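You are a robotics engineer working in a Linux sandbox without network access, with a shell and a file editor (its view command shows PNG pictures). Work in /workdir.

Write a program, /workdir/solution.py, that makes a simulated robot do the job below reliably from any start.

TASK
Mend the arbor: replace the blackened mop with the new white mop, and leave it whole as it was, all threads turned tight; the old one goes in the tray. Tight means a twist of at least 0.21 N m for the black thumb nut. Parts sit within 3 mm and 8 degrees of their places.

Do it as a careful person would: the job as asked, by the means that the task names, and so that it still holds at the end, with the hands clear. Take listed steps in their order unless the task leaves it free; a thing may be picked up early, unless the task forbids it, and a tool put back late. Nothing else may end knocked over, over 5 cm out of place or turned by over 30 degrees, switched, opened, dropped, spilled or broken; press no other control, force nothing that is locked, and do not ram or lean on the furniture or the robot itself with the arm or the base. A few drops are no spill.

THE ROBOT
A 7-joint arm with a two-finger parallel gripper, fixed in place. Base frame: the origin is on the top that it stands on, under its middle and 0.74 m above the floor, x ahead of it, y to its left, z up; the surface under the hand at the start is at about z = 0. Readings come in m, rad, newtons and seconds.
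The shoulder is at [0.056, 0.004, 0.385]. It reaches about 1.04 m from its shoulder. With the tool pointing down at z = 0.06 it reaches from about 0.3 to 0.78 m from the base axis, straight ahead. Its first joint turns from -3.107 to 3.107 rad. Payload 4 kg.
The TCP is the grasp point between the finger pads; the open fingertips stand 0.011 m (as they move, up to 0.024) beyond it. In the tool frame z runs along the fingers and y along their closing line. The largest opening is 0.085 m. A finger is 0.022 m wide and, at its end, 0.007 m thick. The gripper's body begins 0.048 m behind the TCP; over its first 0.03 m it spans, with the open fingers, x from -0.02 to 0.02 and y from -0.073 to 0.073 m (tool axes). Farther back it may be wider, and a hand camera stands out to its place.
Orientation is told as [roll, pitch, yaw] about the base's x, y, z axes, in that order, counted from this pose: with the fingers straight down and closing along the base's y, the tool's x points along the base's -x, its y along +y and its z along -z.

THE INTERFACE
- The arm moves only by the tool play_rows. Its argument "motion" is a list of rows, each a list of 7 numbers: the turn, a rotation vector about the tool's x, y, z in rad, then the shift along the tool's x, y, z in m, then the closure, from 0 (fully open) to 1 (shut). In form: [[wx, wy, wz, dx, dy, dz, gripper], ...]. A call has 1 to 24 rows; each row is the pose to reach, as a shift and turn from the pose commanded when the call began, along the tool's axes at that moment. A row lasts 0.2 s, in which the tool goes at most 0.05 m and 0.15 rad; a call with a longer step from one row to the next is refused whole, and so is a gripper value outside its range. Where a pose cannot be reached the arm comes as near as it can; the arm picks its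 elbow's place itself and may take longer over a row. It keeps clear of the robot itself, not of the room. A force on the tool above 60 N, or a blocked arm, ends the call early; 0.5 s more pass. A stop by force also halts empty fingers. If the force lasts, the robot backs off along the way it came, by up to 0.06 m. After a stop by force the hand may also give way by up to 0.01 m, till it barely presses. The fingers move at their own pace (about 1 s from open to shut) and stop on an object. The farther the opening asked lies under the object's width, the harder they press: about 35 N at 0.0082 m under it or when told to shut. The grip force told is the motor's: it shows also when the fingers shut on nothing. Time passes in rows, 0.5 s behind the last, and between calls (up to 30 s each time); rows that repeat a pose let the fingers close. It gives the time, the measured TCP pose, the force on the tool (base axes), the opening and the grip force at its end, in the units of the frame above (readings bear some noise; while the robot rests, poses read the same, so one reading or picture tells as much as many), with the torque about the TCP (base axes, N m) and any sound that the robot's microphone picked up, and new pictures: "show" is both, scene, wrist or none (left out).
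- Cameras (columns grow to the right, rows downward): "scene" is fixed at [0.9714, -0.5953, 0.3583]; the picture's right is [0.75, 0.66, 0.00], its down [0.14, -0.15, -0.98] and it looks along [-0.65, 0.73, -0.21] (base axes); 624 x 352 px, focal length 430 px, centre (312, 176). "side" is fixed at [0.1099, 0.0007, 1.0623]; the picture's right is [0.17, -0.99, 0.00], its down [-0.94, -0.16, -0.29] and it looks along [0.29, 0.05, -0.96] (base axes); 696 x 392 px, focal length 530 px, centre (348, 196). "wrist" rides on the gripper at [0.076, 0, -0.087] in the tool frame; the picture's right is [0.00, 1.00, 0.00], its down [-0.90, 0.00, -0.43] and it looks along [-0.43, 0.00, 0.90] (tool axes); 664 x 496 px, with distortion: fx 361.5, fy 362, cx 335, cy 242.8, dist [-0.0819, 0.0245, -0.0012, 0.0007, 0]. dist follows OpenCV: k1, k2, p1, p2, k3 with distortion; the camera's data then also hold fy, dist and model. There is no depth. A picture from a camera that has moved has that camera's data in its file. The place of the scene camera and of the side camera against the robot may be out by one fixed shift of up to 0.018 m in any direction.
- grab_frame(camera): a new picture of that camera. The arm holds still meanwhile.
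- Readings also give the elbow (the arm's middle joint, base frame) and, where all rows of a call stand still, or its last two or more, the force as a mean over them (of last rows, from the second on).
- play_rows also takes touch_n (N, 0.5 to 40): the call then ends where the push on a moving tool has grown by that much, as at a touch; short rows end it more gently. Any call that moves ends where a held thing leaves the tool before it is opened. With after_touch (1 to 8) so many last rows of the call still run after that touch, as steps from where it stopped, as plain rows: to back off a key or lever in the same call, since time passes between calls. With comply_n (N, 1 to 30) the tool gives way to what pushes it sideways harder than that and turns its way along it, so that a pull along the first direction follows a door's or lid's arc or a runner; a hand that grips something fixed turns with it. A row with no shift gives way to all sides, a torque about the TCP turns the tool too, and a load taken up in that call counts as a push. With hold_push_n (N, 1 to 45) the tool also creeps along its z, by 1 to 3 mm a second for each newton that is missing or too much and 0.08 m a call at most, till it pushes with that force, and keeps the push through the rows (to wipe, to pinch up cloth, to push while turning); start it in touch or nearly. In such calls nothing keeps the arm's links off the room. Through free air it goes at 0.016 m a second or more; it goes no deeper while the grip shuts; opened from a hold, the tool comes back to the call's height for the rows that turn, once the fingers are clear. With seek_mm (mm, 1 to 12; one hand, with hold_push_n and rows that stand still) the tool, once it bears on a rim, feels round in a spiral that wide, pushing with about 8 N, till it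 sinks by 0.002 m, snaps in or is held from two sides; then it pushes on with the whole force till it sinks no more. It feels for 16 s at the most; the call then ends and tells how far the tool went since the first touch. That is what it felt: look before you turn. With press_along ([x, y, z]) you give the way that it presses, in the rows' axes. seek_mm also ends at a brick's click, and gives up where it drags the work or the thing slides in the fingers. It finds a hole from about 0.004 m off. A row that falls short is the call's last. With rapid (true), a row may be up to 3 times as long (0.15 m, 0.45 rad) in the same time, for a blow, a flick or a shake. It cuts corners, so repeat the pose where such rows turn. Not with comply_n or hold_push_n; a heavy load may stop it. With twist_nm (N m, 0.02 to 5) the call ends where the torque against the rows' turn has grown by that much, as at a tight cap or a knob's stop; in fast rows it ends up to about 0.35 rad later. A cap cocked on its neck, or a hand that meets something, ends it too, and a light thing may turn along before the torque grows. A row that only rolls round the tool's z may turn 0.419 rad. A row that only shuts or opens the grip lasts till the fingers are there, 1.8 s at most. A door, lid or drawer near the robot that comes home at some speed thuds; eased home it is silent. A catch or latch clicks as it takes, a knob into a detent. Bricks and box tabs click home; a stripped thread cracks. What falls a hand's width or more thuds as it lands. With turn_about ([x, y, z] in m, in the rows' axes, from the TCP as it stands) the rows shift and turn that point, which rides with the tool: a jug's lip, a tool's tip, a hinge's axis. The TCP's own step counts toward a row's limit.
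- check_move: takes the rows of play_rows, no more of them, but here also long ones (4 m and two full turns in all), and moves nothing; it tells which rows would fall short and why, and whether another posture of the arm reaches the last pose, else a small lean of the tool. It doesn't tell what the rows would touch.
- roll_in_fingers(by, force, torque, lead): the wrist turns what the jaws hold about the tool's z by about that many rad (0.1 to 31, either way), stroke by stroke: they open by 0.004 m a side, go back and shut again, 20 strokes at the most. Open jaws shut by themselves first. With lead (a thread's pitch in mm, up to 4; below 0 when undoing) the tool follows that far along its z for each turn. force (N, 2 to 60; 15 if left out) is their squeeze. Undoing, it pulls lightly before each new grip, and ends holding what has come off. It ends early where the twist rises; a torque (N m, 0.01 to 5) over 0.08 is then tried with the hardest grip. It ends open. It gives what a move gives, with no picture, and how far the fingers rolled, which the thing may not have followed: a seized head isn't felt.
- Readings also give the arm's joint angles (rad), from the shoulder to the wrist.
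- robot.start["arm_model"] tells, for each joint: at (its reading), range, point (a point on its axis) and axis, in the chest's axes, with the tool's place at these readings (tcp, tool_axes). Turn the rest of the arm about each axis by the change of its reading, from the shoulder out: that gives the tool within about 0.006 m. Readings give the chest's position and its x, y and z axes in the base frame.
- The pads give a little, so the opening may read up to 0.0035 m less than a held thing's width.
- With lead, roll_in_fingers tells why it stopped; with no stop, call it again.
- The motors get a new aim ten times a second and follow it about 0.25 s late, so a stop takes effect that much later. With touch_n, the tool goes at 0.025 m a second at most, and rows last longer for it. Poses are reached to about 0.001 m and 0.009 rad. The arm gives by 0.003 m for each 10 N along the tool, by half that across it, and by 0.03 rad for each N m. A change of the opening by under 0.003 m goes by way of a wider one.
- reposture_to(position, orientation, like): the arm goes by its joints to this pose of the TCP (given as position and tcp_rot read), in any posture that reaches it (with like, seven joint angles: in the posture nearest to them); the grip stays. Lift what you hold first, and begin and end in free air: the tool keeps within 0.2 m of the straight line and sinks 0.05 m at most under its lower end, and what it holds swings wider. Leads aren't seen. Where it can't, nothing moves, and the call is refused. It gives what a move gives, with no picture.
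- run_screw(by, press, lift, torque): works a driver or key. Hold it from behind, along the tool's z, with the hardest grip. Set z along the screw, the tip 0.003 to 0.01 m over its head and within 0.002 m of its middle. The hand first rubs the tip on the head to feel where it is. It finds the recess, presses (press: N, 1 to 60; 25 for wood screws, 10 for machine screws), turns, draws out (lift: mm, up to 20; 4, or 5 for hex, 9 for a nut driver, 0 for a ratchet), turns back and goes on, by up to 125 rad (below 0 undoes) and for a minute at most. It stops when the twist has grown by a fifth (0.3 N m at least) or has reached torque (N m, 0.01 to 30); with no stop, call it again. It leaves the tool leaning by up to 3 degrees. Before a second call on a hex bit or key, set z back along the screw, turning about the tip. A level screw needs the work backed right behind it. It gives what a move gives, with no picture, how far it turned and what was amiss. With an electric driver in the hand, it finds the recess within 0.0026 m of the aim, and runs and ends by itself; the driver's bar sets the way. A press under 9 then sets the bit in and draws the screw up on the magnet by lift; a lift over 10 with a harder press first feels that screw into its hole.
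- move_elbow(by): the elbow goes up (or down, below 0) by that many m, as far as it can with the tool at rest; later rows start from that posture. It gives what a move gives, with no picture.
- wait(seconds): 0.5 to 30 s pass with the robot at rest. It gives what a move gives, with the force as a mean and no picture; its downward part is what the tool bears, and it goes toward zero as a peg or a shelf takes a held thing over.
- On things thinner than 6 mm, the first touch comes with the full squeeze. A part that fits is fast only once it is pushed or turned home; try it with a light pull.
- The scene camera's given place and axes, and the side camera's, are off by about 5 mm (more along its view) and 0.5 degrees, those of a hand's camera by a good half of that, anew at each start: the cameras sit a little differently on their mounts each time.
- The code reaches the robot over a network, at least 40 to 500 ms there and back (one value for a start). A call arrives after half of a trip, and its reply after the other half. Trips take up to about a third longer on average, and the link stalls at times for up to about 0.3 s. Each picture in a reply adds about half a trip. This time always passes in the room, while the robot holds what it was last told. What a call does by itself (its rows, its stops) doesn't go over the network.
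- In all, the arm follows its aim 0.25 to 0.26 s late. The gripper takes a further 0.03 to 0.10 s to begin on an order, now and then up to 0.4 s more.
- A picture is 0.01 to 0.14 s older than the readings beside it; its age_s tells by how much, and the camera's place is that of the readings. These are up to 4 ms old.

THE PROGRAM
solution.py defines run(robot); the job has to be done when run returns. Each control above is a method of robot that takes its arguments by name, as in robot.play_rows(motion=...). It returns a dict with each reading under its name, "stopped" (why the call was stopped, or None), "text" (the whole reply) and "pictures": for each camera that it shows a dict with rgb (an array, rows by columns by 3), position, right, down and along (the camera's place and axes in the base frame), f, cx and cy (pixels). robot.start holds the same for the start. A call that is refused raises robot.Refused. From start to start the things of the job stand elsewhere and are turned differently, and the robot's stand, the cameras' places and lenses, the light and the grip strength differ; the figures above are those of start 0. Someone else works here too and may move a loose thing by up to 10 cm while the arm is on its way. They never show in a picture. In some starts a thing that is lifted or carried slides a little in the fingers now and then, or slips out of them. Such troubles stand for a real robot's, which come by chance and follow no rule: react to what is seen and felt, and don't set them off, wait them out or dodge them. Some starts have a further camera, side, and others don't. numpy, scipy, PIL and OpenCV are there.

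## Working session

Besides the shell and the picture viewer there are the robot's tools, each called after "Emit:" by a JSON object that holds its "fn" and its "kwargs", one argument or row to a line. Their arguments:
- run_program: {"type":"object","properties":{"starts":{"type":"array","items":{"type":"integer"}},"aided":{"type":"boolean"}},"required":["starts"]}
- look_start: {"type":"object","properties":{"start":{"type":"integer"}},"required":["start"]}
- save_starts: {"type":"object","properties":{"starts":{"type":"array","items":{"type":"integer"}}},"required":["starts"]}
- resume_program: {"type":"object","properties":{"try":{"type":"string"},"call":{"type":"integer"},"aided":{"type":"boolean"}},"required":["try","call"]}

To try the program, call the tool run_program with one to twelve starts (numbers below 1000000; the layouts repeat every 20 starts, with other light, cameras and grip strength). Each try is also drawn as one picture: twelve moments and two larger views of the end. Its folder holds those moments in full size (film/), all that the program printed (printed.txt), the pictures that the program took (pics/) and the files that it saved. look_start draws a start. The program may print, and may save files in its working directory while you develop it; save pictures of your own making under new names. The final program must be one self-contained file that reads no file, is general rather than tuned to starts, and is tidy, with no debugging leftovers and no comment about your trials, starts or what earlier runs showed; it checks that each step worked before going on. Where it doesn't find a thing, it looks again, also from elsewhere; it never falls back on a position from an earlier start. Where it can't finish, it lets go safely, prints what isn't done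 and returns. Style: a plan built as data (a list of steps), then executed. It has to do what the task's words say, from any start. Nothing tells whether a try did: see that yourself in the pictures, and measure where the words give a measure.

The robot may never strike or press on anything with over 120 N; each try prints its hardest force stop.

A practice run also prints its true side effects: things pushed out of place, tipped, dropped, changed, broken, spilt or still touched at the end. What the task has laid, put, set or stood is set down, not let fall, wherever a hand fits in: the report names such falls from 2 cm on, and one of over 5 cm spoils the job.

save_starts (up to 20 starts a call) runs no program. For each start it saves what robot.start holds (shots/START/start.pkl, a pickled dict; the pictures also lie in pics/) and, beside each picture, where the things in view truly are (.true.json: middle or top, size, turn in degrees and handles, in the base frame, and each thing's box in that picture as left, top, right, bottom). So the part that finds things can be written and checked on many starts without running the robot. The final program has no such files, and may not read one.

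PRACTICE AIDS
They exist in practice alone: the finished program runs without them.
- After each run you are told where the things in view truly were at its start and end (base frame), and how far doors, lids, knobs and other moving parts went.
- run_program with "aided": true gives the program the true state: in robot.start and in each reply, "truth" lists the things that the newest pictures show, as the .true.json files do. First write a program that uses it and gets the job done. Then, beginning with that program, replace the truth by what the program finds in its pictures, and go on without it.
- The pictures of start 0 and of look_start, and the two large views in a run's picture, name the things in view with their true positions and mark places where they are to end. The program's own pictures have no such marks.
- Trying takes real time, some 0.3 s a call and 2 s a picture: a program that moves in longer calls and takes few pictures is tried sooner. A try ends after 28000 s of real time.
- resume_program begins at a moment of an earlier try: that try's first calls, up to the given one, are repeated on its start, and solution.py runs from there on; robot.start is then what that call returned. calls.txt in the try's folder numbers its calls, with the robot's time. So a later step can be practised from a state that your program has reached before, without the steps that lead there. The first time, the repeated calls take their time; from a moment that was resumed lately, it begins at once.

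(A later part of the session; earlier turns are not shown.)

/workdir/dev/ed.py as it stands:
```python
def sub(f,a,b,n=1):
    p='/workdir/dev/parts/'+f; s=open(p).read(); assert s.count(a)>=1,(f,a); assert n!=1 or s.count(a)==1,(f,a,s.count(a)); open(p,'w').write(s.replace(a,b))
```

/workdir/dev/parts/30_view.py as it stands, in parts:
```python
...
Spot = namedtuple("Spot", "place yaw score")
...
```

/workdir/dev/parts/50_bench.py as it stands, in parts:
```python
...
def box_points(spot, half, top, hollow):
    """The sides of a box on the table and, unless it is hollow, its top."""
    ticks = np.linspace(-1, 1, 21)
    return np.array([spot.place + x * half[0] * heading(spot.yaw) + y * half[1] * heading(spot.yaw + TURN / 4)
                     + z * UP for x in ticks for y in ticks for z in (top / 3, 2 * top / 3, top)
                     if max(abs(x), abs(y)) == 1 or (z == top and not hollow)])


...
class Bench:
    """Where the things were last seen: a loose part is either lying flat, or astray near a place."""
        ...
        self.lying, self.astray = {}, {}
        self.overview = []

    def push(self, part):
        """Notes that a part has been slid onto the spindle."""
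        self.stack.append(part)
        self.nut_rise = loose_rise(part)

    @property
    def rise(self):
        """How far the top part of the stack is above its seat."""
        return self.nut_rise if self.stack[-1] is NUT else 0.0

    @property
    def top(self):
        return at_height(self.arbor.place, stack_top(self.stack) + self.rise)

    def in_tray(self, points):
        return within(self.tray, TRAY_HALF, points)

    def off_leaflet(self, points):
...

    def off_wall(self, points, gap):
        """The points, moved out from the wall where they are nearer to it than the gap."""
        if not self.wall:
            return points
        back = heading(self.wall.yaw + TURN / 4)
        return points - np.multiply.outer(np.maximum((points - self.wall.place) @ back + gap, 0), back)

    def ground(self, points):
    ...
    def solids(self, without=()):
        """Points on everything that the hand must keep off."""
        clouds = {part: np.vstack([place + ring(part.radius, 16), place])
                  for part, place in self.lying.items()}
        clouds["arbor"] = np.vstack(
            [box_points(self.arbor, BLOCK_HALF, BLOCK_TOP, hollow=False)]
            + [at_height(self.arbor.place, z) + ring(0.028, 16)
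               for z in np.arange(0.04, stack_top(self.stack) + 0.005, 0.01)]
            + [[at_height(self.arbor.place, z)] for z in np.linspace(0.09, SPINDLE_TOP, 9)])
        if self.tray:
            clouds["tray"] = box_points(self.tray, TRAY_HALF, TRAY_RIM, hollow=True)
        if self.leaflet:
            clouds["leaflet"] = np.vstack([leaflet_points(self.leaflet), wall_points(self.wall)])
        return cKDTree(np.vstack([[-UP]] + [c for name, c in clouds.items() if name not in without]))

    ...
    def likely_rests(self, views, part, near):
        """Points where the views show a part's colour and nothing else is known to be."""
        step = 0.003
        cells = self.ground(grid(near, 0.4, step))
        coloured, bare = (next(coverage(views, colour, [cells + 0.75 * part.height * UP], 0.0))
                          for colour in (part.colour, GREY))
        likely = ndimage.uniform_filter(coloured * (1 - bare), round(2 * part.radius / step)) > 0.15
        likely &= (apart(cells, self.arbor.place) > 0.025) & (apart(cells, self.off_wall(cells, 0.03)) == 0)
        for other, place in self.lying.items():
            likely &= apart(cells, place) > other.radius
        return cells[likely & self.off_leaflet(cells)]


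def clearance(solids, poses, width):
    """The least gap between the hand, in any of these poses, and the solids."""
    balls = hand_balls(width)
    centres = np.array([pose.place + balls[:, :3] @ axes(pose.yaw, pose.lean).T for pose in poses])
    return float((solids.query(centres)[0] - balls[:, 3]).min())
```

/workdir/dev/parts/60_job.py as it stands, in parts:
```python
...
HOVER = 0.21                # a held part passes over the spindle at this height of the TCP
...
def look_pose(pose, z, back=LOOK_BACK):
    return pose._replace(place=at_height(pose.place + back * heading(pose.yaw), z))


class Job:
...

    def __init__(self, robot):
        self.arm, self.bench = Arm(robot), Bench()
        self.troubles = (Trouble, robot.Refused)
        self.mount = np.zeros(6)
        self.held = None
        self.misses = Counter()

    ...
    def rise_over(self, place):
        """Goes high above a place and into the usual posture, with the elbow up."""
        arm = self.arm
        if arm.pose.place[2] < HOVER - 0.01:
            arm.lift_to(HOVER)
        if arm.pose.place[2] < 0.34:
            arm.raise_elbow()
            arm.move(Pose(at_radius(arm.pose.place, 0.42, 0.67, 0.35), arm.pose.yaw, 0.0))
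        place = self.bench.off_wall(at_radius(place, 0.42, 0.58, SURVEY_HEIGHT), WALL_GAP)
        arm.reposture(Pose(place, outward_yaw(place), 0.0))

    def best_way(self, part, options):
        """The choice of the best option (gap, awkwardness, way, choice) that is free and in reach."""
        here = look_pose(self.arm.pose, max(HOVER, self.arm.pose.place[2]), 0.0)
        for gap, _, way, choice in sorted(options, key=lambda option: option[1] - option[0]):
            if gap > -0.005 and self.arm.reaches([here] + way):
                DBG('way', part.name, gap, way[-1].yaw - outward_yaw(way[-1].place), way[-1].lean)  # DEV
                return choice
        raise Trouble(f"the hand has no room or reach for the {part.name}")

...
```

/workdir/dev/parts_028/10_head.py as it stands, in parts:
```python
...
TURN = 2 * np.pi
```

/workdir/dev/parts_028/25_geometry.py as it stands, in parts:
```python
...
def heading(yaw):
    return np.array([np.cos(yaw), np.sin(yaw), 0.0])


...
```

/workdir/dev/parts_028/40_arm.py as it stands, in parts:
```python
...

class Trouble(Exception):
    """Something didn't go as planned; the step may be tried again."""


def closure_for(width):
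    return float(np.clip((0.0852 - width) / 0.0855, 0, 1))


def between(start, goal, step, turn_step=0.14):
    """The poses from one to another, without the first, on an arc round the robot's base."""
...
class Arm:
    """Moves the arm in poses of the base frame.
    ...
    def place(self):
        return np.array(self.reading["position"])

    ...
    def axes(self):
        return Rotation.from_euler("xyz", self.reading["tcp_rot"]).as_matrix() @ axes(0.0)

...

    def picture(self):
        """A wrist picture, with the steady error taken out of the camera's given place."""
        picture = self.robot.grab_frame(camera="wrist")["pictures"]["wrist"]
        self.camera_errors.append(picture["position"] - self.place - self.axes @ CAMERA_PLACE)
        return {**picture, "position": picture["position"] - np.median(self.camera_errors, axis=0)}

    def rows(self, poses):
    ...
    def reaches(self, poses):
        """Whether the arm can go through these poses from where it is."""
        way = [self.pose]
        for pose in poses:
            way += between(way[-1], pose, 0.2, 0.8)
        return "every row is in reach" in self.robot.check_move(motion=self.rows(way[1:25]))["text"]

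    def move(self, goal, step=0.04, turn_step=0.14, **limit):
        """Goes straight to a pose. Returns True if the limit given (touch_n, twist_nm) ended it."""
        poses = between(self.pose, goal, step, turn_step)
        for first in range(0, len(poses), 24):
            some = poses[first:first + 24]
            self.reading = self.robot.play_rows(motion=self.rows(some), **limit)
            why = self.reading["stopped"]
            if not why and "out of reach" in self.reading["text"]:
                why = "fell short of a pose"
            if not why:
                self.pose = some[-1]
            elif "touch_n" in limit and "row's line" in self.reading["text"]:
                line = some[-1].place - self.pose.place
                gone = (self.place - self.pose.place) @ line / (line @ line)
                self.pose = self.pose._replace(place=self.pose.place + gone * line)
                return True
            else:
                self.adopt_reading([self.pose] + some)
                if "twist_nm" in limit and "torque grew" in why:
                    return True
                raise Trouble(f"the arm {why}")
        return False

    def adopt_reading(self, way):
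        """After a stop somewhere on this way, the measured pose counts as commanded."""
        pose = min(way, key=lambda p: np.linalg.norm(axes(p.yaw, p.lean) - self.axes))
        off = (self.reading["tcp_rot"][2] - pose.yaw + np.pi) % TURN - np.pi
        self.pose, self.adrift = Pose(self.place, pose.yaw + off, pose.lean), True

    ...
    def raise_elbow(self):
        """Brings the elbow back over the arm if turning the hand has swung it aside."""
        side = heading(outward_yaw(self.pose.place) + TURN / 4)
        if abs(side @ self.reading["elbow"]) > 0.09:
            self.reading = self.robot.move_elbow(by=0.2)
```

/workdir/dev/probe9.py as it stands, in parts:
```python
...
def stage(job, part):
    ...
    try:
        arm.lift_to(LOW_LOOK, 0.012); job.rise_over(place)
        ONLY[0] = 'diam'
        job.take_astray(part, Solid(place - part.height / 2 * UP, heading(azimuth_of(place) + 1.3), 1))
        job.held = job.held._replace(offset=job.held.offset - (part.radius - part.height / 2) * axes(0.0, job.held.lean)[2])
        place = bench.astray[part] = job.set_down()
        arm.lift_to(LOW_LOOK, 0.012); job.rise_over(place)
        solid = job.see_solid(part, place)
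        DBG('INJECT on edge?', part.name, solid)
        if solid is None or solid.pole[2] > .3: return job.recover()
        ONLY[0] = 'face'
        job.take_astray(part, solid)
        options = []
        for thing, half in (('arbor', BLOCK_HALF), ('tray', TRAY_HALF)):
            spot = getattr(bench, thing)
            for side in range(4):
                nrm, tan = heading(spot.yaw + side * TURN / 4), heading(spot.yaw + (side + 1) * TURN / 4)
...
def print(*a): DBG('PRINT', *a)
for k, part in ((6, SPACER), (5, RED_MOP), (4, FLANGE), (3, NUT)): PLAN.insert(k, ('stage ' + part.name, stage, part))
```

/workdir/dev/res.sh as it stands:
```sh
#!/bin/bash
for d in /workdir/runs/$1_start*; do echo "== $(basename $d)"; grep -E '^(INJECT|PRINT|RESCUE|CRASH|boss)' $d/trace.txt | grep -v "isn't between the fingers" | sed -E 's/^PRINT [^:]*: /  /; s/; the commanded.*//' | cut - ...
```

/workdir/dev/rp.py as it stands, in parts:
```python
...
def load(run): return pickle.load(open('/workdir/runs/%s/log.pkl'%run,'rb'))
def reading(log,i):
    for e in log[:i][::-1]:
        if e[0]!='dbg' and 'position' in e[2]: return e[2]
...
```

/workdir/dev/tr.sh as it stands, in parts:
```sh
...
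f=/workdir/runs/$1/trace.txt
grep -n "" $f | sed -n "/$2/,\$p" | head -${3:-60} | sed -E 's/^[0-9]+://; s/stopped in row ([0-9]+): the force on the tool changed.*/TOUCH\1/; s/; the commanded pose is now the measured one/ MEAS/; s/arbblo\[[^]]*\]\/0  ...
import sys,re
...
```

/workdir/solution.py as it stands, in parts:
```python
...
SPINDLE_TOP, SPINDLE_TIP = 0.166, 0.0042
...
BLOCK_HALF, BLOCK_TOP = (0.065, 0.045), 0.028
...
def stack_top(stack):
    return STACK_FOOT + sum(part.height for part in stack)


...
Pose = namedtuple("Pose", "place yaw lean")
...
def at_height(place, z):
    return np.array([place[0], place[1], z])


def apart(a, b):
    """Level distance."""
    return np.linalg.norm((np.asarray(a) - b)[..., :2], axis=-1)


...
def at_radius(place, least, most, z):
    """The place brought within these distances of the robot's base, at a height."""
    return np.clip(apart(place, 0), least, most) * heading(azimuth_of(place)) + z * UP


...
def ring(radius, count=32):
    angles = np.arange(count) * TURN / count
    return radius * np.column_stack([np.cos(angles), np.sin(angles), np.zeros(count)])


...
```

```bash
cd /workdir; sed -i "s/DBG('INJECT on edge?', part.name, solid)/DBG('INJECT on edge?', part.name, solid and solid.pole)/" dev/probe9.py; python - <<'EOF'
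exec(open('/workdir/dev/rp.py').read())
import glob
def wall(log):
    for e in log:
        if e[0]=='dbg' and e[1][0]=='wall': return Spot(e[1][1],e[1][2],1)
def gap(w,p): return float((w.place-p)@heading(w.yaw+TURN/4))
log=load('031_start79'); w=wall(log); n=0; rows=[]
for e in log:
    if e[0]=='start': continue
    if e[0]=='dbg':
        if e[1][0] in('astray','way'): rows.append('   '+' '.join(str(np.round(x,2)) if not isinstance(x,str) else x for x in e[1][:5]))
        continue
    n+=1; r=e[2]
    if 'elbow' in r and e[0]!='grab_frame':
        p=np.array(r['position']); el=np.array(r['elbow'])
        rows.append('%d %s p%s el%s gap %.2f q%s %s'%(n,e[0][:4],p.round(2),el.round(2),gap(w,el),np.round(r['joint angles'],1),(r['stopped'] or '')[:30]))
        if 'blocked' in (r['stopped'] or ''): break
print('base gap',gap(w,np.zeros(3))); print('\n'.join(rows[-16:]))
out=[]
for d in sorted(glob.glob('/workdir/runs/030_*')+glob.glob('/workdir/runs/02[12]_*')):
    try: log=load(d.split('/')[-1])
    except Exception: continue
    w=wall(log)
    if not w: continue
    g=[gap(w,np.array(e[2]['elbow'])) for e in log[3:] if e[0]!='dbg' and 'elbow' in e[2]]
    out.append('L%d base %.2f elbow %.2f'%(int(d.split('start')[-1])%20,gap(w,np.zeros(3)),min(g)))
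print('; '.join(out))
EOF
```

```text
base gap 0.43509999999999993
145 play p[ 0.51 -0.15  0.09] el[ 0.33 -0.17  0.66] gap 0.27 q[-0.5  0.9 -0.3  1.8  0.5  0.6 -0.4] 
146 play p[ 0.51 -0.15  0.21] el[ 0.27 -0.15  0.72] gap 0.28 q[-0.6  0.7 -0.5  1.7  0.4  0.9 -0.3] 
147 play p[ 0.51 -0.15  0.35] el[ 0.21 -0.13  0.76] gap 0.31 q[-0.7  0.5 -0.5  1.5  0.3  1.3 -0.2] 
148 repo p[ 0.54 -0.16  0.42] el[ 0.24 -0.07  0.76] gap 0.36 q[-0.4  0.5 -0.1  1.2  0.   1.5  0. ] 
   way flange 0.02 1.3 -0.3
   astray [ 0.54 -0.15  0.03] 4.16 -0.3 0.95
150 play p[ 0.54 -0.16  0.21] el[ 0.34 -0.09  0.69] gap 0.35 q[-0.3  0.8 -0.2  1.5  0.5  1.1  0.9] 
151 play p[ 0.54 -0.15  0.21] el[ 0.34 -0.08  0.69] gap 0.35 q[-0.3  0.8 -0.2  1.5  0.5  1.1  0.9] 
152 play p[ 0.54 -0.15  0.08] el[ 0.4  -0.09  0.62] gap 0.35 q[-0.2  1.  -0.2  1.5  0.6  0.9  0.7] 
153 play p[ 0.54 -0.15  0.03] el[ 0.42 -0.09  0.58] gap 0.35 q[-0.2  1.1 -0.1  1.5  0.6  0.8  0.7] 
154 play p[ 0.54 -0.15  0.03] el[ 0.42 -0.09  0.59] gap 0.35 q[-0.2  1.1 -0.1  1.5  0.6  0.8  0.7] 
155 play p[ 0.54 -0.15  0.15] el[ 0.37 -0.09  0.66] gap 0.35 q[-0.3  0.9 -0.2  1.5  0.5  1.   0.8] 
156 play p[ 0.54 -0.16  0.21] el[ 0.34 -0.08  0.69] gap 0.35 q[-0.3  0.8 -0.2  1.5  0.5  1.1  0.9] 
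   way flange 0.03 0.93 0.95
158 play p[ 0.49 -0.19  0.21] el[ 0.02 -0.38  0.57] gap 0.06 q[-1.6  1.1 -1.   2.  -0.1  0.4  1.7] 
159 play p[ 0.49 -0.19  0.2 ] el[ 0.03 -0.38  0.56] gap 0.05 q[-1.6  1.2 -1.   2.  -0.1  0.4  1.8] stopped in row 3: the arm was 
L1 base 0.34 elbow 0.17; L2 base 0.48 elbow 0.23; L3 base 0.33 elbow 0.16; L8 base 0.68 elbow 0.35; L11 base 0.68 elbow 0.35; L17 base 0.53 elbow 0.15; L0 base 0.47 elbow 0.21; L4 base 0.68 elbow 0.27; L5 base 0.43 elbow 0.20; L6 base 0.39 elbow 0.15; L7 base 0.48 elbow 0.24; L9 base 0.68 elbow 0.33; L0 base 0.48 elbow 0.19; L1 base 0.36 elbow 0.18; L2 base 0.48 elbow 0.21; L3 base 0.33 elbow 0.16; L4 base 0.68 elbow 0.34; L5 base 0.43 elbow 0.20; L6 base 0.36 elbow 0.15; L7 base 0.50 elbow 0.24; L8 base 0.61 elbow 0.30; L9 base 0.68 elbow 0.33; L10 base 0.49 elbow 0.25; L12 base 0.47 elbow 0.33
```

```bash
cd /workdir; S='s/stopped in row ([0-9]+): the force on the tool changed.*/TOUCH\1/; s/; the commanded pose is now the measured one/ MEAS/; s/ M-?0\.0[0-9]//'; grep -v "^shape\|^part\|pic\[" runs/031_start63/trace.txt | grep -B4 "PRINT.*fell short" | sed -E "$S" | cut -c1-260; echo; grep -v "^shape\|^part\|pic\[" runs/031_start63/trace.txt | grep -B6 "PRINT stage thumb nut: the fingers" | sed -E "$S" | cut -c1-150; echo;  grep -v "^shape\|^part\|pic\[" runs/031_start66/trace.txt | grep -m1 -B12 "PRINT stage flange: the flange didn" | sed -E "$S" | cut -c1-150; python - <<'EOF'
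exec(open('/workdir/dev/rp.py').read())
log=load('031_start79'); k=0
for i,e in enumerate(log):
    if e[0]=='move_elbow' and k<3:
        k+=1; r0=reading(log,i); print(r0['position'],r0['elbow'],'->',e[2]['position'],e[2]['elbow'],[l for l in e[2]['text'].split('\n') if ':' not in l[:16]][:3])
EOF
```

```text
540 1170.8 play n3 p[0.0854,0.3075,0.2104] y-3.05 q0.3,0.6,-2.0 F[0.8, -0.2, -0.7] w0.0665  
541 1172.5 play n4 p[-0.0331,0.2949,0.2115] y-3.05 q0.2,0.9,-2.2 F[-0.1, -0.1, -0.8] w0.0665  
543 1175.0 move{'by': 0.2} n0 p[-0.0327,0.2953,0.2117] y-3.05 q0.3,0.9,-2.4 F[-0.2, 0.0, 0.4] w0.0665  ['out of reach, approached as far as the arm can: row 1']
544 1178.6 play n5 p[-0.0431,0.4026,0.3332] y-3.05 q-0.4,1.2,-1.3 F[0.1, -0.1, -0.1] w0.0665  ["out of reach, approached as far as the arm can: row 5 (row 5: the arm would meet the robot's body; short by 0.024 m and 0.07 rad)"]
PRINT put the blackened mop in the tray: the arm fell short of a pose

astray [0.4083,0.3577,0.0276] 5.154 -0.300 0.950 0.031 [0.0043,0.,0.0194]
78 188.1 play n10 p[0.4086,0.358,0.2094] y-1.12 q0.5,1.2,0.8 F[0.0, -0.8, 0.2] w0.0487  
79 189.2 play n1 p[0.4084,0.3578,0.2098] y-1.13 q0.5,1.2,0.8 F[-0.5, 0.4, -0.5] w0.0487  
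80 195.5 play{'touch_n': 8} n12 p[0.4083,0.3581,0.0781] y-1.13 q0.6,0.9,0.6 F[0.2, 0.5, -0.5] w0.0487  
81 198.4 play{'touch_n': 8} n10 p[0.4086,0.3581,0.0269] y-1.13 q0.6,0.8,0.6 F[0.7, 0.3, 0.1] w0.0487  
82 199.9 play n1 p[0.4084,0.3578,0.0268] y-1.13 q0.6,0.8,0.6 F[-0.9, 0.0, -0.2] w0.0186  
PRINT stage thumb nut: the fingers didn't close on the thumb nut

218 481.4 play n1 p[0.4032,-0.0954,0.2084] y1.07 q0.0,0.6,-1.8 F[0.2, 0.8, 0.2] w0.0536  
219 487.6 play{'touch_n': 8} n12 p[0.4044,-0.0957,0.0754] y1.07 q-0.0,0.2,-1.8 F[-0.5, 0.1, -0.2] w0.0536  
220 490.3 play{'touch_n': 8} n10 p[0.4038,-0.0963,0.0239] y1.07 q-0.0,0.1,-1.8 F[-0.1, -0.3, -0.1] w0.0536  
221 491.7 play n1 p[0.4035,-0.0962,0.0241] y1.07 q-0.0,0.1,-1.8 F[0.4, -0.1, 0.6] w0.0345  
222 497.2 play{'touch_n': 9} n24 p[0.4043,-0.0958,0.1404] y1.07 q-0.0,0.4,-1.8 F[-0.9, 0.7, -0.5] w0.0345  
223 500.8 play{'touch_n': 9} n14 p[0.4039,-0.0958,0.2091] y1.07 q-0.0,0.6,-1.8 F[0.8, -0.4, -0.7] w0.0345  
way flange 0.030 -1.173 -0.650
225 503.5 play n7 p[0.3997,-0.0649,0.2104] y1.71 q-0.2,1.0,-0.8 F[0.3, -0.4, -1.1] w0.0345  
226 505.0 play n3 p[0.3981,-0.0616,0.0889] y1.71 q-0.1,0.8,-0.8 F[0.4, 0.1, -1.0] w0.0345  
227 507.1 play n3 p[0.4055,-0.1078,0.092] y1.71 q-0.1,0.9,-0.7 F[0.3, -0.6, -1.3] w0.0345  
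228 508.0 play n1 p[0.4065,-0.1074,0.0826] y1.71 q-0.1,0.9,-0.7 F[0.1, 0.1, -0.4] w0.0345  
229 510.9 play{'touch_n': 3} n10 p[0.4064,-0.1083,0.0325] y1.71 q-0.1,0.8,-0.7 F[0.1, 0.2, -1.2] w0.0345  
PRINT stage flange: the flange didn't come to rest at the right height
[0.6298, -0.0853, 0.2108] [0.3515, -0.145, 0.6517] -> [0.6297, -0.0853, 0.2106] [0.361, -0.0566, 0.6752] ['out of reach, approached as far as the arm can: row 1']
[0.6128, 0.0478, 0.2124] [0.3633, -0.0935, 0.6588] -> [0.6131, 0.048, 0.2121] [0.3563, -0.0393, 0.682] ['out of reach, approached as far as the arm can: row 1']
[0.486, -0.1949, 0.2182] [0.0253, -0.374, 0.5772] -> [0.4856, -0.1944, 0.2178] [0.1657, -0.2759, 0.6831] ['out of reach, approached as far as the arm can: row 1', 'hardest press of base, trunk or arm so far: 132 N']
```

```bash
cd /workdir; python - <<'EOF'
import sys; sys.path.insert(0,'dev')
from ed import sub
J='60_job.py'; A='40_arm.py'; B='50_bench.py'
sub(A,'''class Trouble(Exception):''','''ELBOW_GAP = 0.12    # the elbow comes no nearer to the wall
ELBOW_SWING = 0.05  # and goes about so far in a row of a leaning hand


class Trouble(Exception):''')
sub(A,'''    def __init__(self, robot):
        self.robot, self.reading = robot, robot.start
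''','''    def __init__(self, robot, wall_gap):
        self.robot, self.reading, self.wall_gap = robot, robot.start, wall_gap
''')
sub(A,'''        """Goes straight to a pose. Returns True if the limit given (touch_n, twist_nm) ended it."""
        poses = between(self.pose, goal, step, turn_step)
        for first in range(0, len(poses), 24):
            some = poses[first:first + 24]
''','''        """Goes straight to a pose. Returns True if the limit given (touch_n, twist_nm) ended it.

        A leaning hand swings the elbow aside, so it goes in pieces while the elbow is watched.
        """
        poses, leaning = between(self.pose, goal, step, turn_step), self.pose.lean or goal.lean
        while poses:
            room = self.wall_gap(self.reading["elbow"]) - ELBOW_GAP if leaning else np.inf
            count = 24 if limit else int(np.clip(room / ELBOW_SWING, 1, 24))
            some, poses = poses[:count], poses[count:]
''')
sub(A,'''            if not why:
                self.pose = some[-1]
''','''            if not why:
                self.pose = some[-1]
                if leaning and self.wall_gap(self.reading["elbow"]) - ELBOW_GAP < min(room - 0.01, 0):
                    raise Trouble("the elbow came too near the wall")
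''')
sub(B,'''    def off_wall(self, points, gap):
        """The points, moved out from the wall where they are nearer to it than the gap."""
        if not self.wall:
            return points
        back = heading(self.wall.yaw + TURN / 4)
        return points - np.multiply.outer(np.maximum((points - self.wall.place) @ back + gap, 0), back)
''','''    def wall_gap(self, points):
        return (self.wall.place - points) @ heading(self.wall.yaw + TURN / 4) if self.wall else np.inf

    def off_wall(self, place, gap):
        """The place, moved out from the wall if it is nearer to it than the gap."""
        lack = gap - self.wall_gap(place)
        return place - lack * heading(self.wall.yaw + TURN / 4) if lack > 0 else place
''')
sub(B,'''(apart(cells, self.off_wall(cells, 0.03)) == 0)''','''(self.wall_gap(cells) > 0.03)''')
sub(J,'''        self.arm, self.bench = Arm(robot), Bench()
''','''        self.bench = Bench()
        self.arm = Arm(robot, self.bench.wall_gap)
''')
sub(J,'''            arm.raise_elbow()
            arm.move(Pose(at_radius(arm.pose.place, 0.42, 0.67, 0.35), arm.pose.yaw, 0.0))
''','''            ways_up = [Pose(at_radius(arm.pose.place, least, 0.67, 0.35), arm.pose.yaw, lean)
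                       for lean in (0.0, arm.pose.lean) for least in (0.42, 0.55)]
            arm.move(next((pose for pose in ways_up if arm.reaches([pose])), ways_up[0]))
''')
sub(J,'''        here = look_pose(self.arm.pose, max(HOVER, self.arm.pose.place[2]), 0.0)
        for gap, _, way, choice in sorted(options, key=lambda option: option[1] - option[0]):
''','''        def cost(option):
            gap, awkward, (*_, pose), _ = option
            elbow = pose.place - 0.6 * axes(pose.yaw, pose.lean)[:, 2]  # it tends into line with the hand
            return awkward - gap + 0.1 * max(0.2 - self.bench.wall_gap(elbow), 0)

        here = look_pose(self.arm.pose, max(HOVER, self.arm.pose.place[2]), 0.0)
        for gap, _, way, choice in sorted(options, key=cost):
''')
EOF
grep -n "off_wall" dev/parts/*.py | cut -c1-140; dev/build.sh dev
cat > dev/probe10.py <<'EOF'

# probe: which ways up from the near tray are in reach
def _run(robot):
    arm = Arm(robot, lambda p: np.inf)
    arm.pose = Pose(arm.place, arm.reading['tcp_rot'][2], 0.6); arm.closure = closure_for(0.0665)
    builtins.print(arm.place, arm.reading['tcp_rot'], arm.reading['elbow'])
    for lean in (0.0, 0.3, 0.6):
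        for least in (0.3, 0.42, 0.55):
            builtins.print(lean, least, [arm.reaches([Pose(at_radius(arm.place, least, .67, .35), arm.pose.yaw + dy, lean)]) for dy in (0, .6, 1.2)])
EOF
cat dev/probe10.py >> solution.py
```

```text
dev/parts/50_bench.py:62:    def off_wall(self, place, gap):
dev/parts/60_job.py:135:        place = self.bench.off_wall(at_radius(place, 0.42, 0.58, SURVEY_HEIGHT), WALL_GAP)
dev/parts/60_job.py:606:        over = bench.off_wall(at_radius(near, 0.40, 0.66, 0.26), WALL_GAP)
1498 solution.py
```

Emit:
{"fn": "resume_program", "kwargs": {
  "try": "030_start143",
  "call": 152
}}

```text
start 143: the program ran to its end; ended at 318 s after 27 calls; force stops 0; side effects: none; picture: runs/032_start143/film.png
truly, at the start (base frame, m): arbor block middle [0.441, 0.499, 0.083], turned 178.0 degrees; yellow sisal mop middle [0.441, 0.499, 0.062], turned 178.0 degrees; white mop middle [0.288, 0.392, 0.008], turned 122.0 degrees; brass spacer middle [0.441, 0.499, 0.112], turned 178.0 degrees; red felt mop middle [0.441, 0.499, 0.128], turned 178.0 degrees; steel flange middle [0.441, 0.499, 0.14], turned 178.0 degrees; black thumb nut middle [0.441, 0.499, 0.152], turned 178.0 degrees; blackened mop middle [0.441, 0.499, 0.095], turned 178.0 degrees; scrap top [0.084, 0.31, 0.004], turned -139.0 degrees; tray middle [0.084, 0.31, 0.013], turned -139.0 degrees
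truly, at the end (base frame, m): arbor block middle [0.441, 0.499, 0.083], turned 178.0 degrees; yellow sisal mop middle [0.441, 0.499, 0.062], turned 178.0 degrees; brass spacer middle [0.44, 0.499, 0.078], turned 178.0 degrees; white mop middle [0.288, 0.392, 0.008], turned 122.0 degrees; brass spacer middle [0.226, 0.474, 0.009], turned -166.0 degrees; red felt mop middle [0.266, 0.613, 0.007], turned -163.0 degrees; steel flange middle [0.296, 0.529, 0.005], turned -169.0 degrees; black thumb nut middle [0.41, 0.354, 0.007], turned -131.0 degrees; blackened mop middle [0.088, 0.307, 0.012], turned -157.0 degrees; scrap top [0.084, 0.31, 0.004], turned -139.0 degrees; tray middle [0.084, 0.31, 0.013], turned -139.0 degrees
[-0.032   0.2959  0.2105] [-0.004, 0.602, -3.049] [-0.179, 0.0919, 0.7201]
0.0 0.3 [False, False, False]
0.0 0.42 [False, False, False]
0.0 0.55 [True, False, False]
0.3 0.3 [False, False, False]
0.3 0.42 [True, True, False]
0.3 0.55 [True, True, False]
0.6 0.3 [True, False, False]
0.6 0.42 [True, True, False]
0.6 0.55 [True, True, False]
real 8 s
```

```bash
cd /workdir; python - <<'EOF'
import sys; sys.path.insert(0,'dev')
from ed import sub
J='60_job.py'; A='40_arm.py'; B='50_bench.py'
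sub(J,'''                       for lean in (0.0, arm.pose.lean) for least in (0.42, 0.55)]
''','''                       for lean in (0.0, arm.pose.lean) for least in (0.42, 0.55, 0.0)]
            solids = self.bench.solids()
            ways_up.sort(key=lambda pose: max(-clearance(solids, between(arm.pose, pose, 0.02), arm.width), 0))
''')
sub(B,'''        clouds["arbor"] = np.vstack(
            [box_points(self.arbor, BLOCK_HALF, BLOCK_TOP, hollow=False)]
            + [at_height(self.arbor.place, z) + ring(0.028, 16)
               for z in np.arange(0.04, stack_top(self.stack) + 0.005, 0.01)]
            + [[at_height(self.arbor.place, z)] for z in np.linspace(0.09, SPINDLE_TOP, 9)])
''','''        if self.arbor:
            clouds["arbor"] = np.vstack(
                [box_points(self.arbor, BLOCK_HALF, BLOCK_TOP, hollow=False)]
                + [at_height(self.arbor.place, z) + ring(0.028, 16)
                   for z in np.arange(0.04, stack_top(self.stack) + 0.005, 0.01)]
                + [[at_height(self.arbor.place, z)] for z in np.linspace(0.09, SPINDLE_TOP, 9)])
''')
EOF
sed -i 's/((6, SPACER), (5, RED_MOP), (4, FLANGE), (3, NUT))/((6, SPACER), (5, RED_MOP), (3, NUT))/' dev/probe9.py
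cat > dev/elb.py <<'EOF'
exec(open('/workdir/dev/rp.py').read())
import glob,sys
out=[]
for d in sorted(glob.glob('/workdir/runs/%s_*'%sys.argv[1])):
    try: log=load(d.split('/')[-1])
    except Exception: continue
    w=[Spot(e[1][1],e[1][2],1) for e in log if e[0]=='dbg' and e[1][0]=='wall']
    if not w: out.append(d[-3:]+' no wall'); continue
    w=w[0]; gap=lambda p: float((w.place-p)@heading(w.yaw+TURN/4))
    g=[gap(np.array(e[2]['elbow'])) for e in log[3:] if e[0]!='dbg' and 'elbow' in e[2]]
    out.append('%s base %.2f elbow %.2f'%(d.split('start')[-1],gap(np.zeros(3)),min(g)))
print('; '.join(out))
EOF
dev/build.sh dev && cat dev/probe9.py >> solution.py
```

```text
1501 solution.py
```

Emit:
{"fn": "run_program", "kwargs": {
  "starts": [79,83,61,65],
  "aided": true
}}

```text
start 79: the program ran to its end; ended at 1451 s after 757 calls; force stops 0; side effects: none; picture: runs/033_start79/film.png
truly, at the start (base frame, m): arbor block middle [0.674, -0.091, 0.083], turned 159.0 degrees; yellow sisal mop middle [0.674, -0.091, 0.062], turned 159.0 degrees; white mop middle [0.371, 0.099, 0.008], turned -134.0 degrees; brass spacer middle [0.674, -0.091, 0.112], turned 159.0 degrees; red felt mop middle [0.674, -0.091, 0.128], turned 159.0 degrees; steel flange middle [0.674, -0.091, 0.14], turned 159.0 degrees; black thumb nut middle [0.674, -0.091, 0.152], turned 159.0 degrees; blackened mop middle [0.674, -0.091, 0.095], turned 159.0 degrees; scrap top [0.348, -0.095, 0.004], turned 169.0 degrees; tray middle [0.348, -0.095, 0.013], turned 169.0 degrees
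truly, at the end (base frame, m): arbor block middle [0.674, -0.091, 0.083], turned 159.0 degrees; yellow sisal mop middle [0.674, -0.091, 0.062], turned 159.0 degrees; white mop middle [0.674, -0.091, 0.095], turned -157.0 degrees; brass spacer middle [0.674, -0.091, 0.112], turned 138.0 degrees; red felt mop middle [0.674, -0.091, 0.128], turned -25.0 degrees; steel flange middle [0.674, -0.091, 0.14], turned 157.0 degrees; black thumb nut middle [0.674, -0.091, 0.152], turned -151.0 degrees; blackened mop middle [0.344, -0.101, 0.012], turned 151.0 degrees; scrap top [0.348, -0.095, 0.004], turned 169.0 degrees
real 1031 s

start 83: the program ran to its end; ended at 1115 s after 627 calls; force stops 0; side effects: none; picture: runs/033_start83/film.png
truly, at the start (base frame, m): arbor block middle [0.441, 0.499, 0.083], turned 178.0 degrees; steel flange middle [0.441, 0.499, 0.05], turned 178.0 degrees; yellow sisal mop middle [0.441, 0.499, 0.062], turned 178.0 degrees; brass spacer middle [0.441, 0.499, 0.078], turned 178.0 degrees; white mop middle [0.288, 0.392, 0.008], turned 122.0 degrees; brass spacer middle [0.441, 0.499, 0.112], turned 178.0 degrees; red felt mop middle [0.441, 0.499, 0.128], turned 178.0 degrees; steel flange middle [0.441, 0.499, 0.14], turned 178.0 degrees; black thumb nut middle [0.441, 0.499, 0.152], turned 178.0 degrees; blackened mop middle [0.441, 0.499, 0.095], turned 178.0 degrees; scrap top [0.084, 0.31, 0.004], turned -139.0 degrees; tray middle [0.084, 0.31, 0.013], turned -139.0 degrees
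truly, at the end (base frame, m): arbor block middle [0.441, 0.499, 0.083], turned 178.0 degrees; steel flange middle [0.441, 0.499, 0.05], turned 177.0 degrees; yellow sisal mop middle [0.441, 0.499, 0.062], turned 177.0 degrees; brass spacer middle [0.441, 0.499, 0.078], turned 177.0 degrees; white mop middle [0.441, 0.499, 0.095], turned 81.0 degrees; brass spacer middle [0.441, 0.499, 0.112], turned 103.0 degrees; red felt mop middle [0.441, 0.499, 0.128], turned -27.0 degrees; steel flange middle [0.44, 0.499, 0.14], turned 175.0 degrees; black thumb nut middle [0.441, 0.499, 0.152], turned 123.0 degrees; blackened mop middle [0.087, 0.308, 0.012], turned -158.0 degrees; scrap top [0.084, 0.31, 0.004], turned -139.0 degrees
real 858 s

start 61: the program ran to its end; ended at 1718 s after 994 calls; force stops 0; side effects: none; picture: runs/033_start61/film.png
truly, at the start (base frame, m): arbor block middle [0.646, 0.097, 0.083], turned 177.0 degrees; steel flange middle [0.646, 0.097, 0.05], turned 177.0 degrees; yellow sisal mop middle [0.646, 0.097, 0.062], turned 177.0 degrees; brass spacer middle [0.646, 0.097, 0.078], turned 177.0 degrees; white mop middle [0.487, 0.064, 0.008], turned -157.0 degrees; brass spacer middle [0.646, 0.097, 0.112], turned 177.0 degrees; red felt mop middle [0.646, 0.097, 0.128], turned 177.0 degrees; steel flange middle [0.646, 0.097, 0.14], turned 177.0 degrees; black thumb nut middle [0.646, 0.097, 0.152], turned 177.0 degrees; blackened mop middle [0.646, 0.097, 0.095], turned 177.0 degrees; scrap top [0.413, 0.236, 0.004], turned 170.0 degrees; tray middle [0.413, 0.236, 0.013], turned 170.0 degrees
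truly, at the end (base frame, m): arbor block middle [0.646, 0.097, 0.083], turned 177.0 degrees; steel flange middle [0.646, 0.097, 0.05], turned 177.0 degrees; yellow sisal mop middle [0.646, 0.097, 0.062], turned 177.0 degrees; brass spacer middle [0.646, 0.097, 0.078], turned 177.0 degrees; white mop middle [0.646, 0.098, 0.095], turned 176.0 degrees; brass spacer middle [0.646, 0.097, 0.112], turned -100.0 degrees; red felt mop middle [0.646, 0.097, 0.128], turned 51.0 degrees; steel flange middle [0.646, 0.098, 0.14], turned 176.0 degrees; black thumb nut middle [0.646, 0.097, 0.152], turned -148.0 degrees; blackened mop middle [0.412, 0.231, 0.012], turned -161.0 degrees; scrap top [0.413, 0.236, 0.004], turned 170.0 degrees
real 1204 s

start 65: the program ran to its end; ended at 1000 s after 602 calls; force stops 0; side effects: none; picture: runs/033_start65/film.png
truly, at the start (base frame, m): arbor block middle [0.533, 0.034, 0.083], turned -68.0 degrees; yellow sisal mop middle [0.533, 0.034, 0.062], turned -68.0 degrees; brass spacer middle [0.533, 0.034, 0.078], turned -68.0 degrees; white mop middle [0.694, -0.025, 0.008], turned 17.0 degrees; brass spacer middle [0.533, 0.034, 0.112], turned -68.0 degrees; red felt mop middle [0.533, 0.034, 0.128], turned -68.0 degrees; steel flange middle [0.533, 0.034, 0.14], turned -68.0 degrees; black thumb nut middle [0.533, 0.034, 0.152], turned -68.0 degrees; blackened mop middle [0.533, 0.034, 0.095], turned -68.0 degrees; scrap top [0.828, -0.026, 0.004], turned -31.0 degrees; arbor leaflet middle [0.36, 0.265, 0.133], turned 10.0 degrees
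truly, at the end (base frame, m): arbor block middle [0.533, 0.034, 0.083], turned -68.0 degrees; yellow sisal mop middle [0.533, 0.034, 0.062], turned -68.0 degrees; brass spacer middle [0.533, 0.034, 0.078], turned -68.0 degrees; white mop middle [0.533, 0.033, 0.095], turned 21.0 degrees; brass spacer middle [0.532, 0.034, 0.112], turned 18.0 degrees; red felt mop middle [0.532, 0.034, 0.128], turned 16.0 degrees; steel flange middle [0.533, 0.034, 0.14], turned -69.0 degrees; black thumb nut middle [0.533, 0.034, 0.152], turned 84.0 degrees; blackened mop middle [0.831, -0.019, 0.012], turned -72.0 degrees; scrap top [0.828, -0.026, 0.004], turned -31.0 degrees; arbor leaflet middle [0.36, 0.265, 0.133], turned 10.0 degrees
real 792 s
```

```bash
cd /workdir; dev/res.sh 033 | grep -v "staged\|on edge?\|boss" | cut -c1-120; python dev/elb.py 033
```

```text
== 033_start61
INJECT thumb nut tray
RESCUE thumb nut FAIL r0.46 a0.22 z0.015 t90 -> r0.66 a0.15 z0.007 t180 [0.014, 0.031, 0.031]
RESCUE thumb nut FAIL r0.67 a0.18 z0.007 t180 -> r0.67 a0.18 z0.007 t180 [0.031]
the arm stopped in row 8: the held thing left the tool
RESCUE thumb nut FAIL r0.67 a0.18 z0.007 t180 -> r0.58 a0.15 z0.015 t90 [0.031, 0.031, 0.031]
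the arm stopped in row 23: the held thing left the tool
RESCUE thumb nut FAIL r0.51 a0.14 z0.007 t0 -> r0.51 a0.14 z0.007 t0 [0.031]
the fingers didn't close on the thumb nut
RESCUE thumb nut ok r0.57 a0.10 z0.007 t0 -> r0.66 a0.15 z0.007 t0 [0.031]
INJECT red mop tray
RESCUE red mop ok r0.39 a0.34 z0.024 t90 -> r0.52 a0.14 z0.024 t90 [0.014, 0.05]
the arm stopped in row 8: the held thing left the tool
the arm stopped in row 4: the held thing left the tool
RESCUE spacer ok unseen [0.022]
INJECT spacer tray
RESCUE spacer ok unseen [0.018, 0.022]
the white mop is on, the nut is tight and the blackened mop is in the tray.
== 033_start65
RESCUE thumb nut ok r0.58 a0.13 z0.007 t0 -> r0.39 a0.15 z0.007 t0 [0.031]
the red mop didn't come to rest at the right height
RESCUE red mop ok r0.66 a0.15 z0.007 t0 -> r0.66 a0.15 z0.007 t0 [0.05]
INJECT spacer arbor
RESCUE spacer ok r0.53 a0.08 z0.010 t90 -> r0.62 a0.14 z0.010 t90 [0.018, 0.022]
the white mop is on, the nut is tight and the blackened mop is in the tray.
== 033_start79
INJECT thumb nut tray
RESCUE thumb nut ok r0.43 a0.25 z0.015 t90 -> r0.64 a0.15 z0.007 t0 [0.014, 0.031, 0.031, 0.031]
RESCUE red mop ok r0.58 a0.14 z0.007 t0 -> r0.56 a0.16 z0.007 t0 [0.05]
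INJECT spacer tray
RESCUE spacer FAIL r0.37 a0.35 z0.010 t90 -> r0.56 a0.15 z0.010 t90 [0.018, 0.022, 0.022]
the fingers didn't close on the spacer
RESCUE spacer ok r0.64 a0.09 z0.009 t180 -> r0.55 a0.15 z0.009 t180 [0.022]
the white mop is on, the nut is tight and the blackened mop is in the tray.
== 033_start83
the fingers didn't close on the thumb nut
RESCUE thumb nut ok r0.57 a0.17 z0.007 t0 -> r0.61 a0.15 z0.007 t0 [0.031]
RESCUE red mop ok r0.67 a0.19 z0.007 t0 -> r0.53 a0.21 z0.007 t0 [0.05]
INJECT spacer tray
RESCUE spacer FAIL r0.40 a0.35 z0.010 t90 -> r0.40 a0.35 z0.010 t90 [0.018]
the arm stopped in row 10: the held thing left the tool
RESCUE spacer ok r0.40 a0.35 z0.010 t90 -> r0.67 a0.21 z0.009 t180 [0.018, 0.022]
the white mop is on, the nut is tight and the blackened mop is in the tray.
61 base 0.35 elbow 0.15; 65 base 0.42 elbow 0.19; 79 base 0.43 elbow 0.14; 83 base 0.33 elbow 0.10
```

```bash
cd /workdir; python - <<'EOF'
exec(open('/workdir/dev/rp.py').read())
def wall(log):
    for e in log:
        if e[0]=='dbg' and e[1][0]=='wall': return Spot(e[1][1],e[1][2],1)
def gap(w,p): return float((w.place-p)@heading(w.yaw+TURN/4))
log=load('033_start83'); w=wall(log); n=0; rows=[]; G=[]
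for e in log:
    if e[0] in('start','dbg'): continue
    n+=1; r=e[2]
    if 'elbow' in r and e[0]!='grab_frame':
        p=np.array(r['position']); el=np.array(r['elbow']); G.append(gap(w,el))
        rows.append('%d %s n%d p%s rot%s el%s gap %.2f'%(n,e[0][:4],len(e[1].get('motion',[])),p.round(2),np.round(r['tcp_rot'][1:],2),el.round(2),G[-1]))
k=int(np.argmin(G)); print('\n'.join(rows[k-5:k+3])); print(np.sort(G)[:12].round(2))
EOF
for s in 61 83; do grep -v "^shape\|^part\|pic\[\|^way\|^heights" runs/033_start$s/trace.txt | awk '/^astray/{a=$0} /^STEP/{a="(planned)"} {h3=h2;h2=h1;h1=$0} /play.*held thing left/{print a; print "   " h3; print "   " h2; print "   " h1}' | sed -E 's/stopped in row ([0-9]+): the force on the tool changed.*/TOUCH\1/; s/: the held thing.*//; s/ M-?0\.0[0-9]//; s/ q[-0-9.,]+ / /' | cut -c1-130; done
```

```text
107 play n5 p[0.46 0.33 0.26] rot[ 0.   -0.92] el[0.36 0.05 0.67] gap 0.11
109 play n12 p[0.46 0.33 0.26] rot[-0.   -2.52] el[0.31 0.1  0.71] gap 0.18
111 play n12 p[0.46 0.33 0.26] rot[0.   2.17] el[0.27 0.14 0.73] gap 0.24
114 play n24 p[0.46 0.33 0.21] rot[-0.   -0.78] el[0.38 0.06 0.65] gap 0.10
115 play n1 p[0.46 0.33 0.21] rot[-0.   -0.79] el[0.38 0.06 0.65] gap 0.10
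116 play n12 p[0.46 0.33 0.08] rot[-0.   -0.79] el[0.42 0.09 0.58] gap 0.10
117 play n10 p[0.46 0.34 0.03] rot[-0.   -0.79] el[0.43 0.11 0.55] gap 0.10
118 play n1 p[0.46 0.34 0.03] rot[-0.   -0.79] el[0.43 0.11 0.55] gap 0.10
[0.1  0.1  0.1  0.1  0.1  0.1  0.1  0.11 0.14 0.18 0.18 0.18]
astray [0.6081,0.2754,0.0254] 2.356 0.000 0.000 0.031 [0.,0.,0.014]
   258 496.3 play{'touch_n': 8} n10 p[0.6085,0.2759,0.0251] y2.36 F[0.3, -0.2, 0.0] w0.0488  
   259 497.7 play n1 p[0.6085,0.2759,0.0253] y2.36 F[-0.5, -0.1, -0.1] w0.0305  
   260 499.7 play{'touch_n': 9} n24 p[0.6089,0.2758,0.0551] y2.36 F[0.5, -0.6, -0.2] w0.0189 stopped in row 8
astray [0.5399,0.2,0.028] 1.266 -0.300 0.950 0.031 [0.0033,0.,0.016]
   351 663.3 play{'touch_n': 8} n10 p[0.5405,0.1991,0.0273] y1.26 F[-0.6, -0.9, -0.3] w0.0489  
   352 664.7 play n1 p[0.5404,0.1992,0.0274] y1.26 F[-0.7, -0.2, 0.5] w0.0301  
   353 669.7 play{'touch_n': 9} n24 p[0.5397,0.1991,0.1315] y1.26 F[0.1, 0.4, 0.3] w0.0190 stopped in row 23
(planned)
   601 1089.8 play{'touch_n': 8} n11 p[0.6462,0.0975,0.1322] y-3.00 F[0.6, -0.4, -1.3] w0.0401  
   602 1091.1 play n1 p[0.6463,0.0975,0.1325] y-2.99 F[1.0, 0.7, 0.0] w0.0215  
   603 1093.2 play{'touch_n': 9} n16 p[0.6452,0.0968,0.1625] y-2.99 F[0.3, 0.1, 0.1] w0.0099 stopped in row 8
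(planned)
   624 1125.6 play{'touch_n': 9} n16 p[0.6458,0.0975,0.209] y-2.99 F[1.1, -0.5, -1.0] w0.0208  
   627 1127.9 play n7 p[0.526,0.2868,0.2793] y-2.64 F[-1.0, 1.1, -0.5] w0.0204  ['heard: thud']
   628 1129.1 play n5 p[0.5246,0.2852,0.2067] y-2.64 F[-0.4, -0.7, -3.6] w0.0102 stopped in row 4
astray [0.1149,0.3821,0.0274] 3.877 0.000 0.000 0.018 [0.,0.,0.0132]
   361 654.5 play{'touch_n': 8} n10 p[0.1144,0.3821,0.0272] y-2.41 F[-0.6, 0.1, 0.3] w0.0366  
   362 655.7 play n1 p[0.1143,0.3821,0.0273] y-2.41 F[0.3, -0.7, 0.7] w0.0183  
   363 658.1 play{'touch_n': 9} n24 p[0.1151,0.3821,0.0665] y-2.41 F[0.5, -0.6, 0.2] w0.0069 stopped in row 10
```

```bash
cd /workdir; python - <<'EOF'
import sys; sys.path.insert(0,'dev')
from ed import sub
J='60_job.py'; A='40_arm.py'; B='50_bench.py'
sub(A,'''ELBOW_GAP = 0.12    # the elbow comes no nearer to the wall
ELBOW_SWING = 0.05  # and goes about so far in a row of a leaning hand
''','''FREE_AIR = 0.2      # above this height of the TCP, the hand is clear of the arbor
ELBOW_GAP = 0.10    # the elbow comes no nearer to the wall
ELBOW_SWING = 0.05  # and goes at most about so far in one row
''')
sub(A,'''    def picture(self):''','''    @property
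    def elbow_room(self):
        return self.wall_gap(self.reading["elbow"]) - ELBOW_GAP

    def picture(self):''')
sub(A,'''        A leaning hand swings the elbow aside, so it goes in pieces while the elbow is watched.
        """
        poses, leaning = between(self.pose, goal, step, turn_step), self.pose.lean or goal.lean
        while poses:
            room = self.wall_gap(self.reading["elbow"]) - ELBOW_GAP if leaning else np.inf
            count = 24 if limit else int(np.clip(room / ELBOW_SWING, 1, 24))
''','''        Turning or leaning the hand swings the elbow aside, so near the wall it goes in pieces.
        """
        poses = between(self.pose, goal, step, turn_step)
        while poses:
            room, swings = self.elbow_room, self.pose.lean or self.pose.place[2] > FREE_AIR
            count = int(np.clip(room / ELBOW_SWING, 1, 24)) if swings and not limit else 24
''')
sub(A,'''                if leaning and self.wall_gap(self.reading["elbow"]) - ELBOW_GAP < min(room - 0.01, 0):
                    raise Trouble("the elbow came too near the wall")
''','''                self.mind_wall(room)
''')
sub(A,'''    def adopt_reading(self, way):''','''    def mind_wall(self, room_before):
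        """Raises an elbow that is closing in on the wall, and stops if that doesn't help."""
        if self.elbow_room < min(room_before - 0.005, ELBOW_SWING) and self.pose.place[2] > FREE_AIR:
            self.reading = self.robot.move_elbow(by=0.2)
        if self.elbow_room < min(room_before - 0.005, 0):
            raise Trouble("the elbow came too near the wall")

    def adopt_reading(self, way):''')
EOF
sed -n '/    def move(self, goal/,/    def adopt_reading/p' dev/parts/40_arm.py; dev/build.sh dev
```

```text
    def move(self, goal, step=0.04, turn_step=0.14, **limit):
        """Goes straight to a pose. Returns True if the limit given (touch_n, twist_nm) ended it.

        Turning or leaning the hand swings the elbow aside, so near the wall it goes in pieces.
        """
        poses = between(self.pose, goal, step, turn_step)
        while poses:
            room, swings = self.elbow_room, self.pose.lean or self.pose.place[2] > FREE_AIR
            count = int(np.clip(room / ELBOW_SWING, 1, 24)) if swings and not limit else 24
            some, poses = poses[:count], poses[count:]
            self.reading = self.robot.play_rows(motion=self.rows(some), **limit)
            why = self.reading["stopped"]
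            if not why and "out of reach" in self.reading["text"]:
                why = "fell short of a pose"
            if not why:
                self.pose = some[-1]
                self.mind_wall(room)
            elif "touch_n" in limit and "row's line" in self.reading["text"]:
                line = some[-1].place - self.pose.place
                gone = (self.place - self.pose.place) @ line / (line @ line)
                self.pose = self.pose._replace(place=self.pose.place + gone * line)
                return True
            else:
                self.adopt_reading([self.pose] + some)
                if "twist_nm" in limit and "torque grew" in why:
                    return True
                raise Trouble(f"the arm {why}")
        return False

    def mind_wall(self, room_before):
        """Raises an elbow that is closing in on the wall, and stops if that doesn't help."""
        if self.elbow_room < min(room_before - 0.005, ELBOW_SWING) and self.pose.place[2] > FREE_AIR:
            self.reading = self.robot.move_elbow(by=0.2)
        if self.elbow_room < min(room_before - 0.005, 0):
            raise Trouble("the elbow came too near the wall")

    def adopt_reading(self, way):
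1512 solution.py
```

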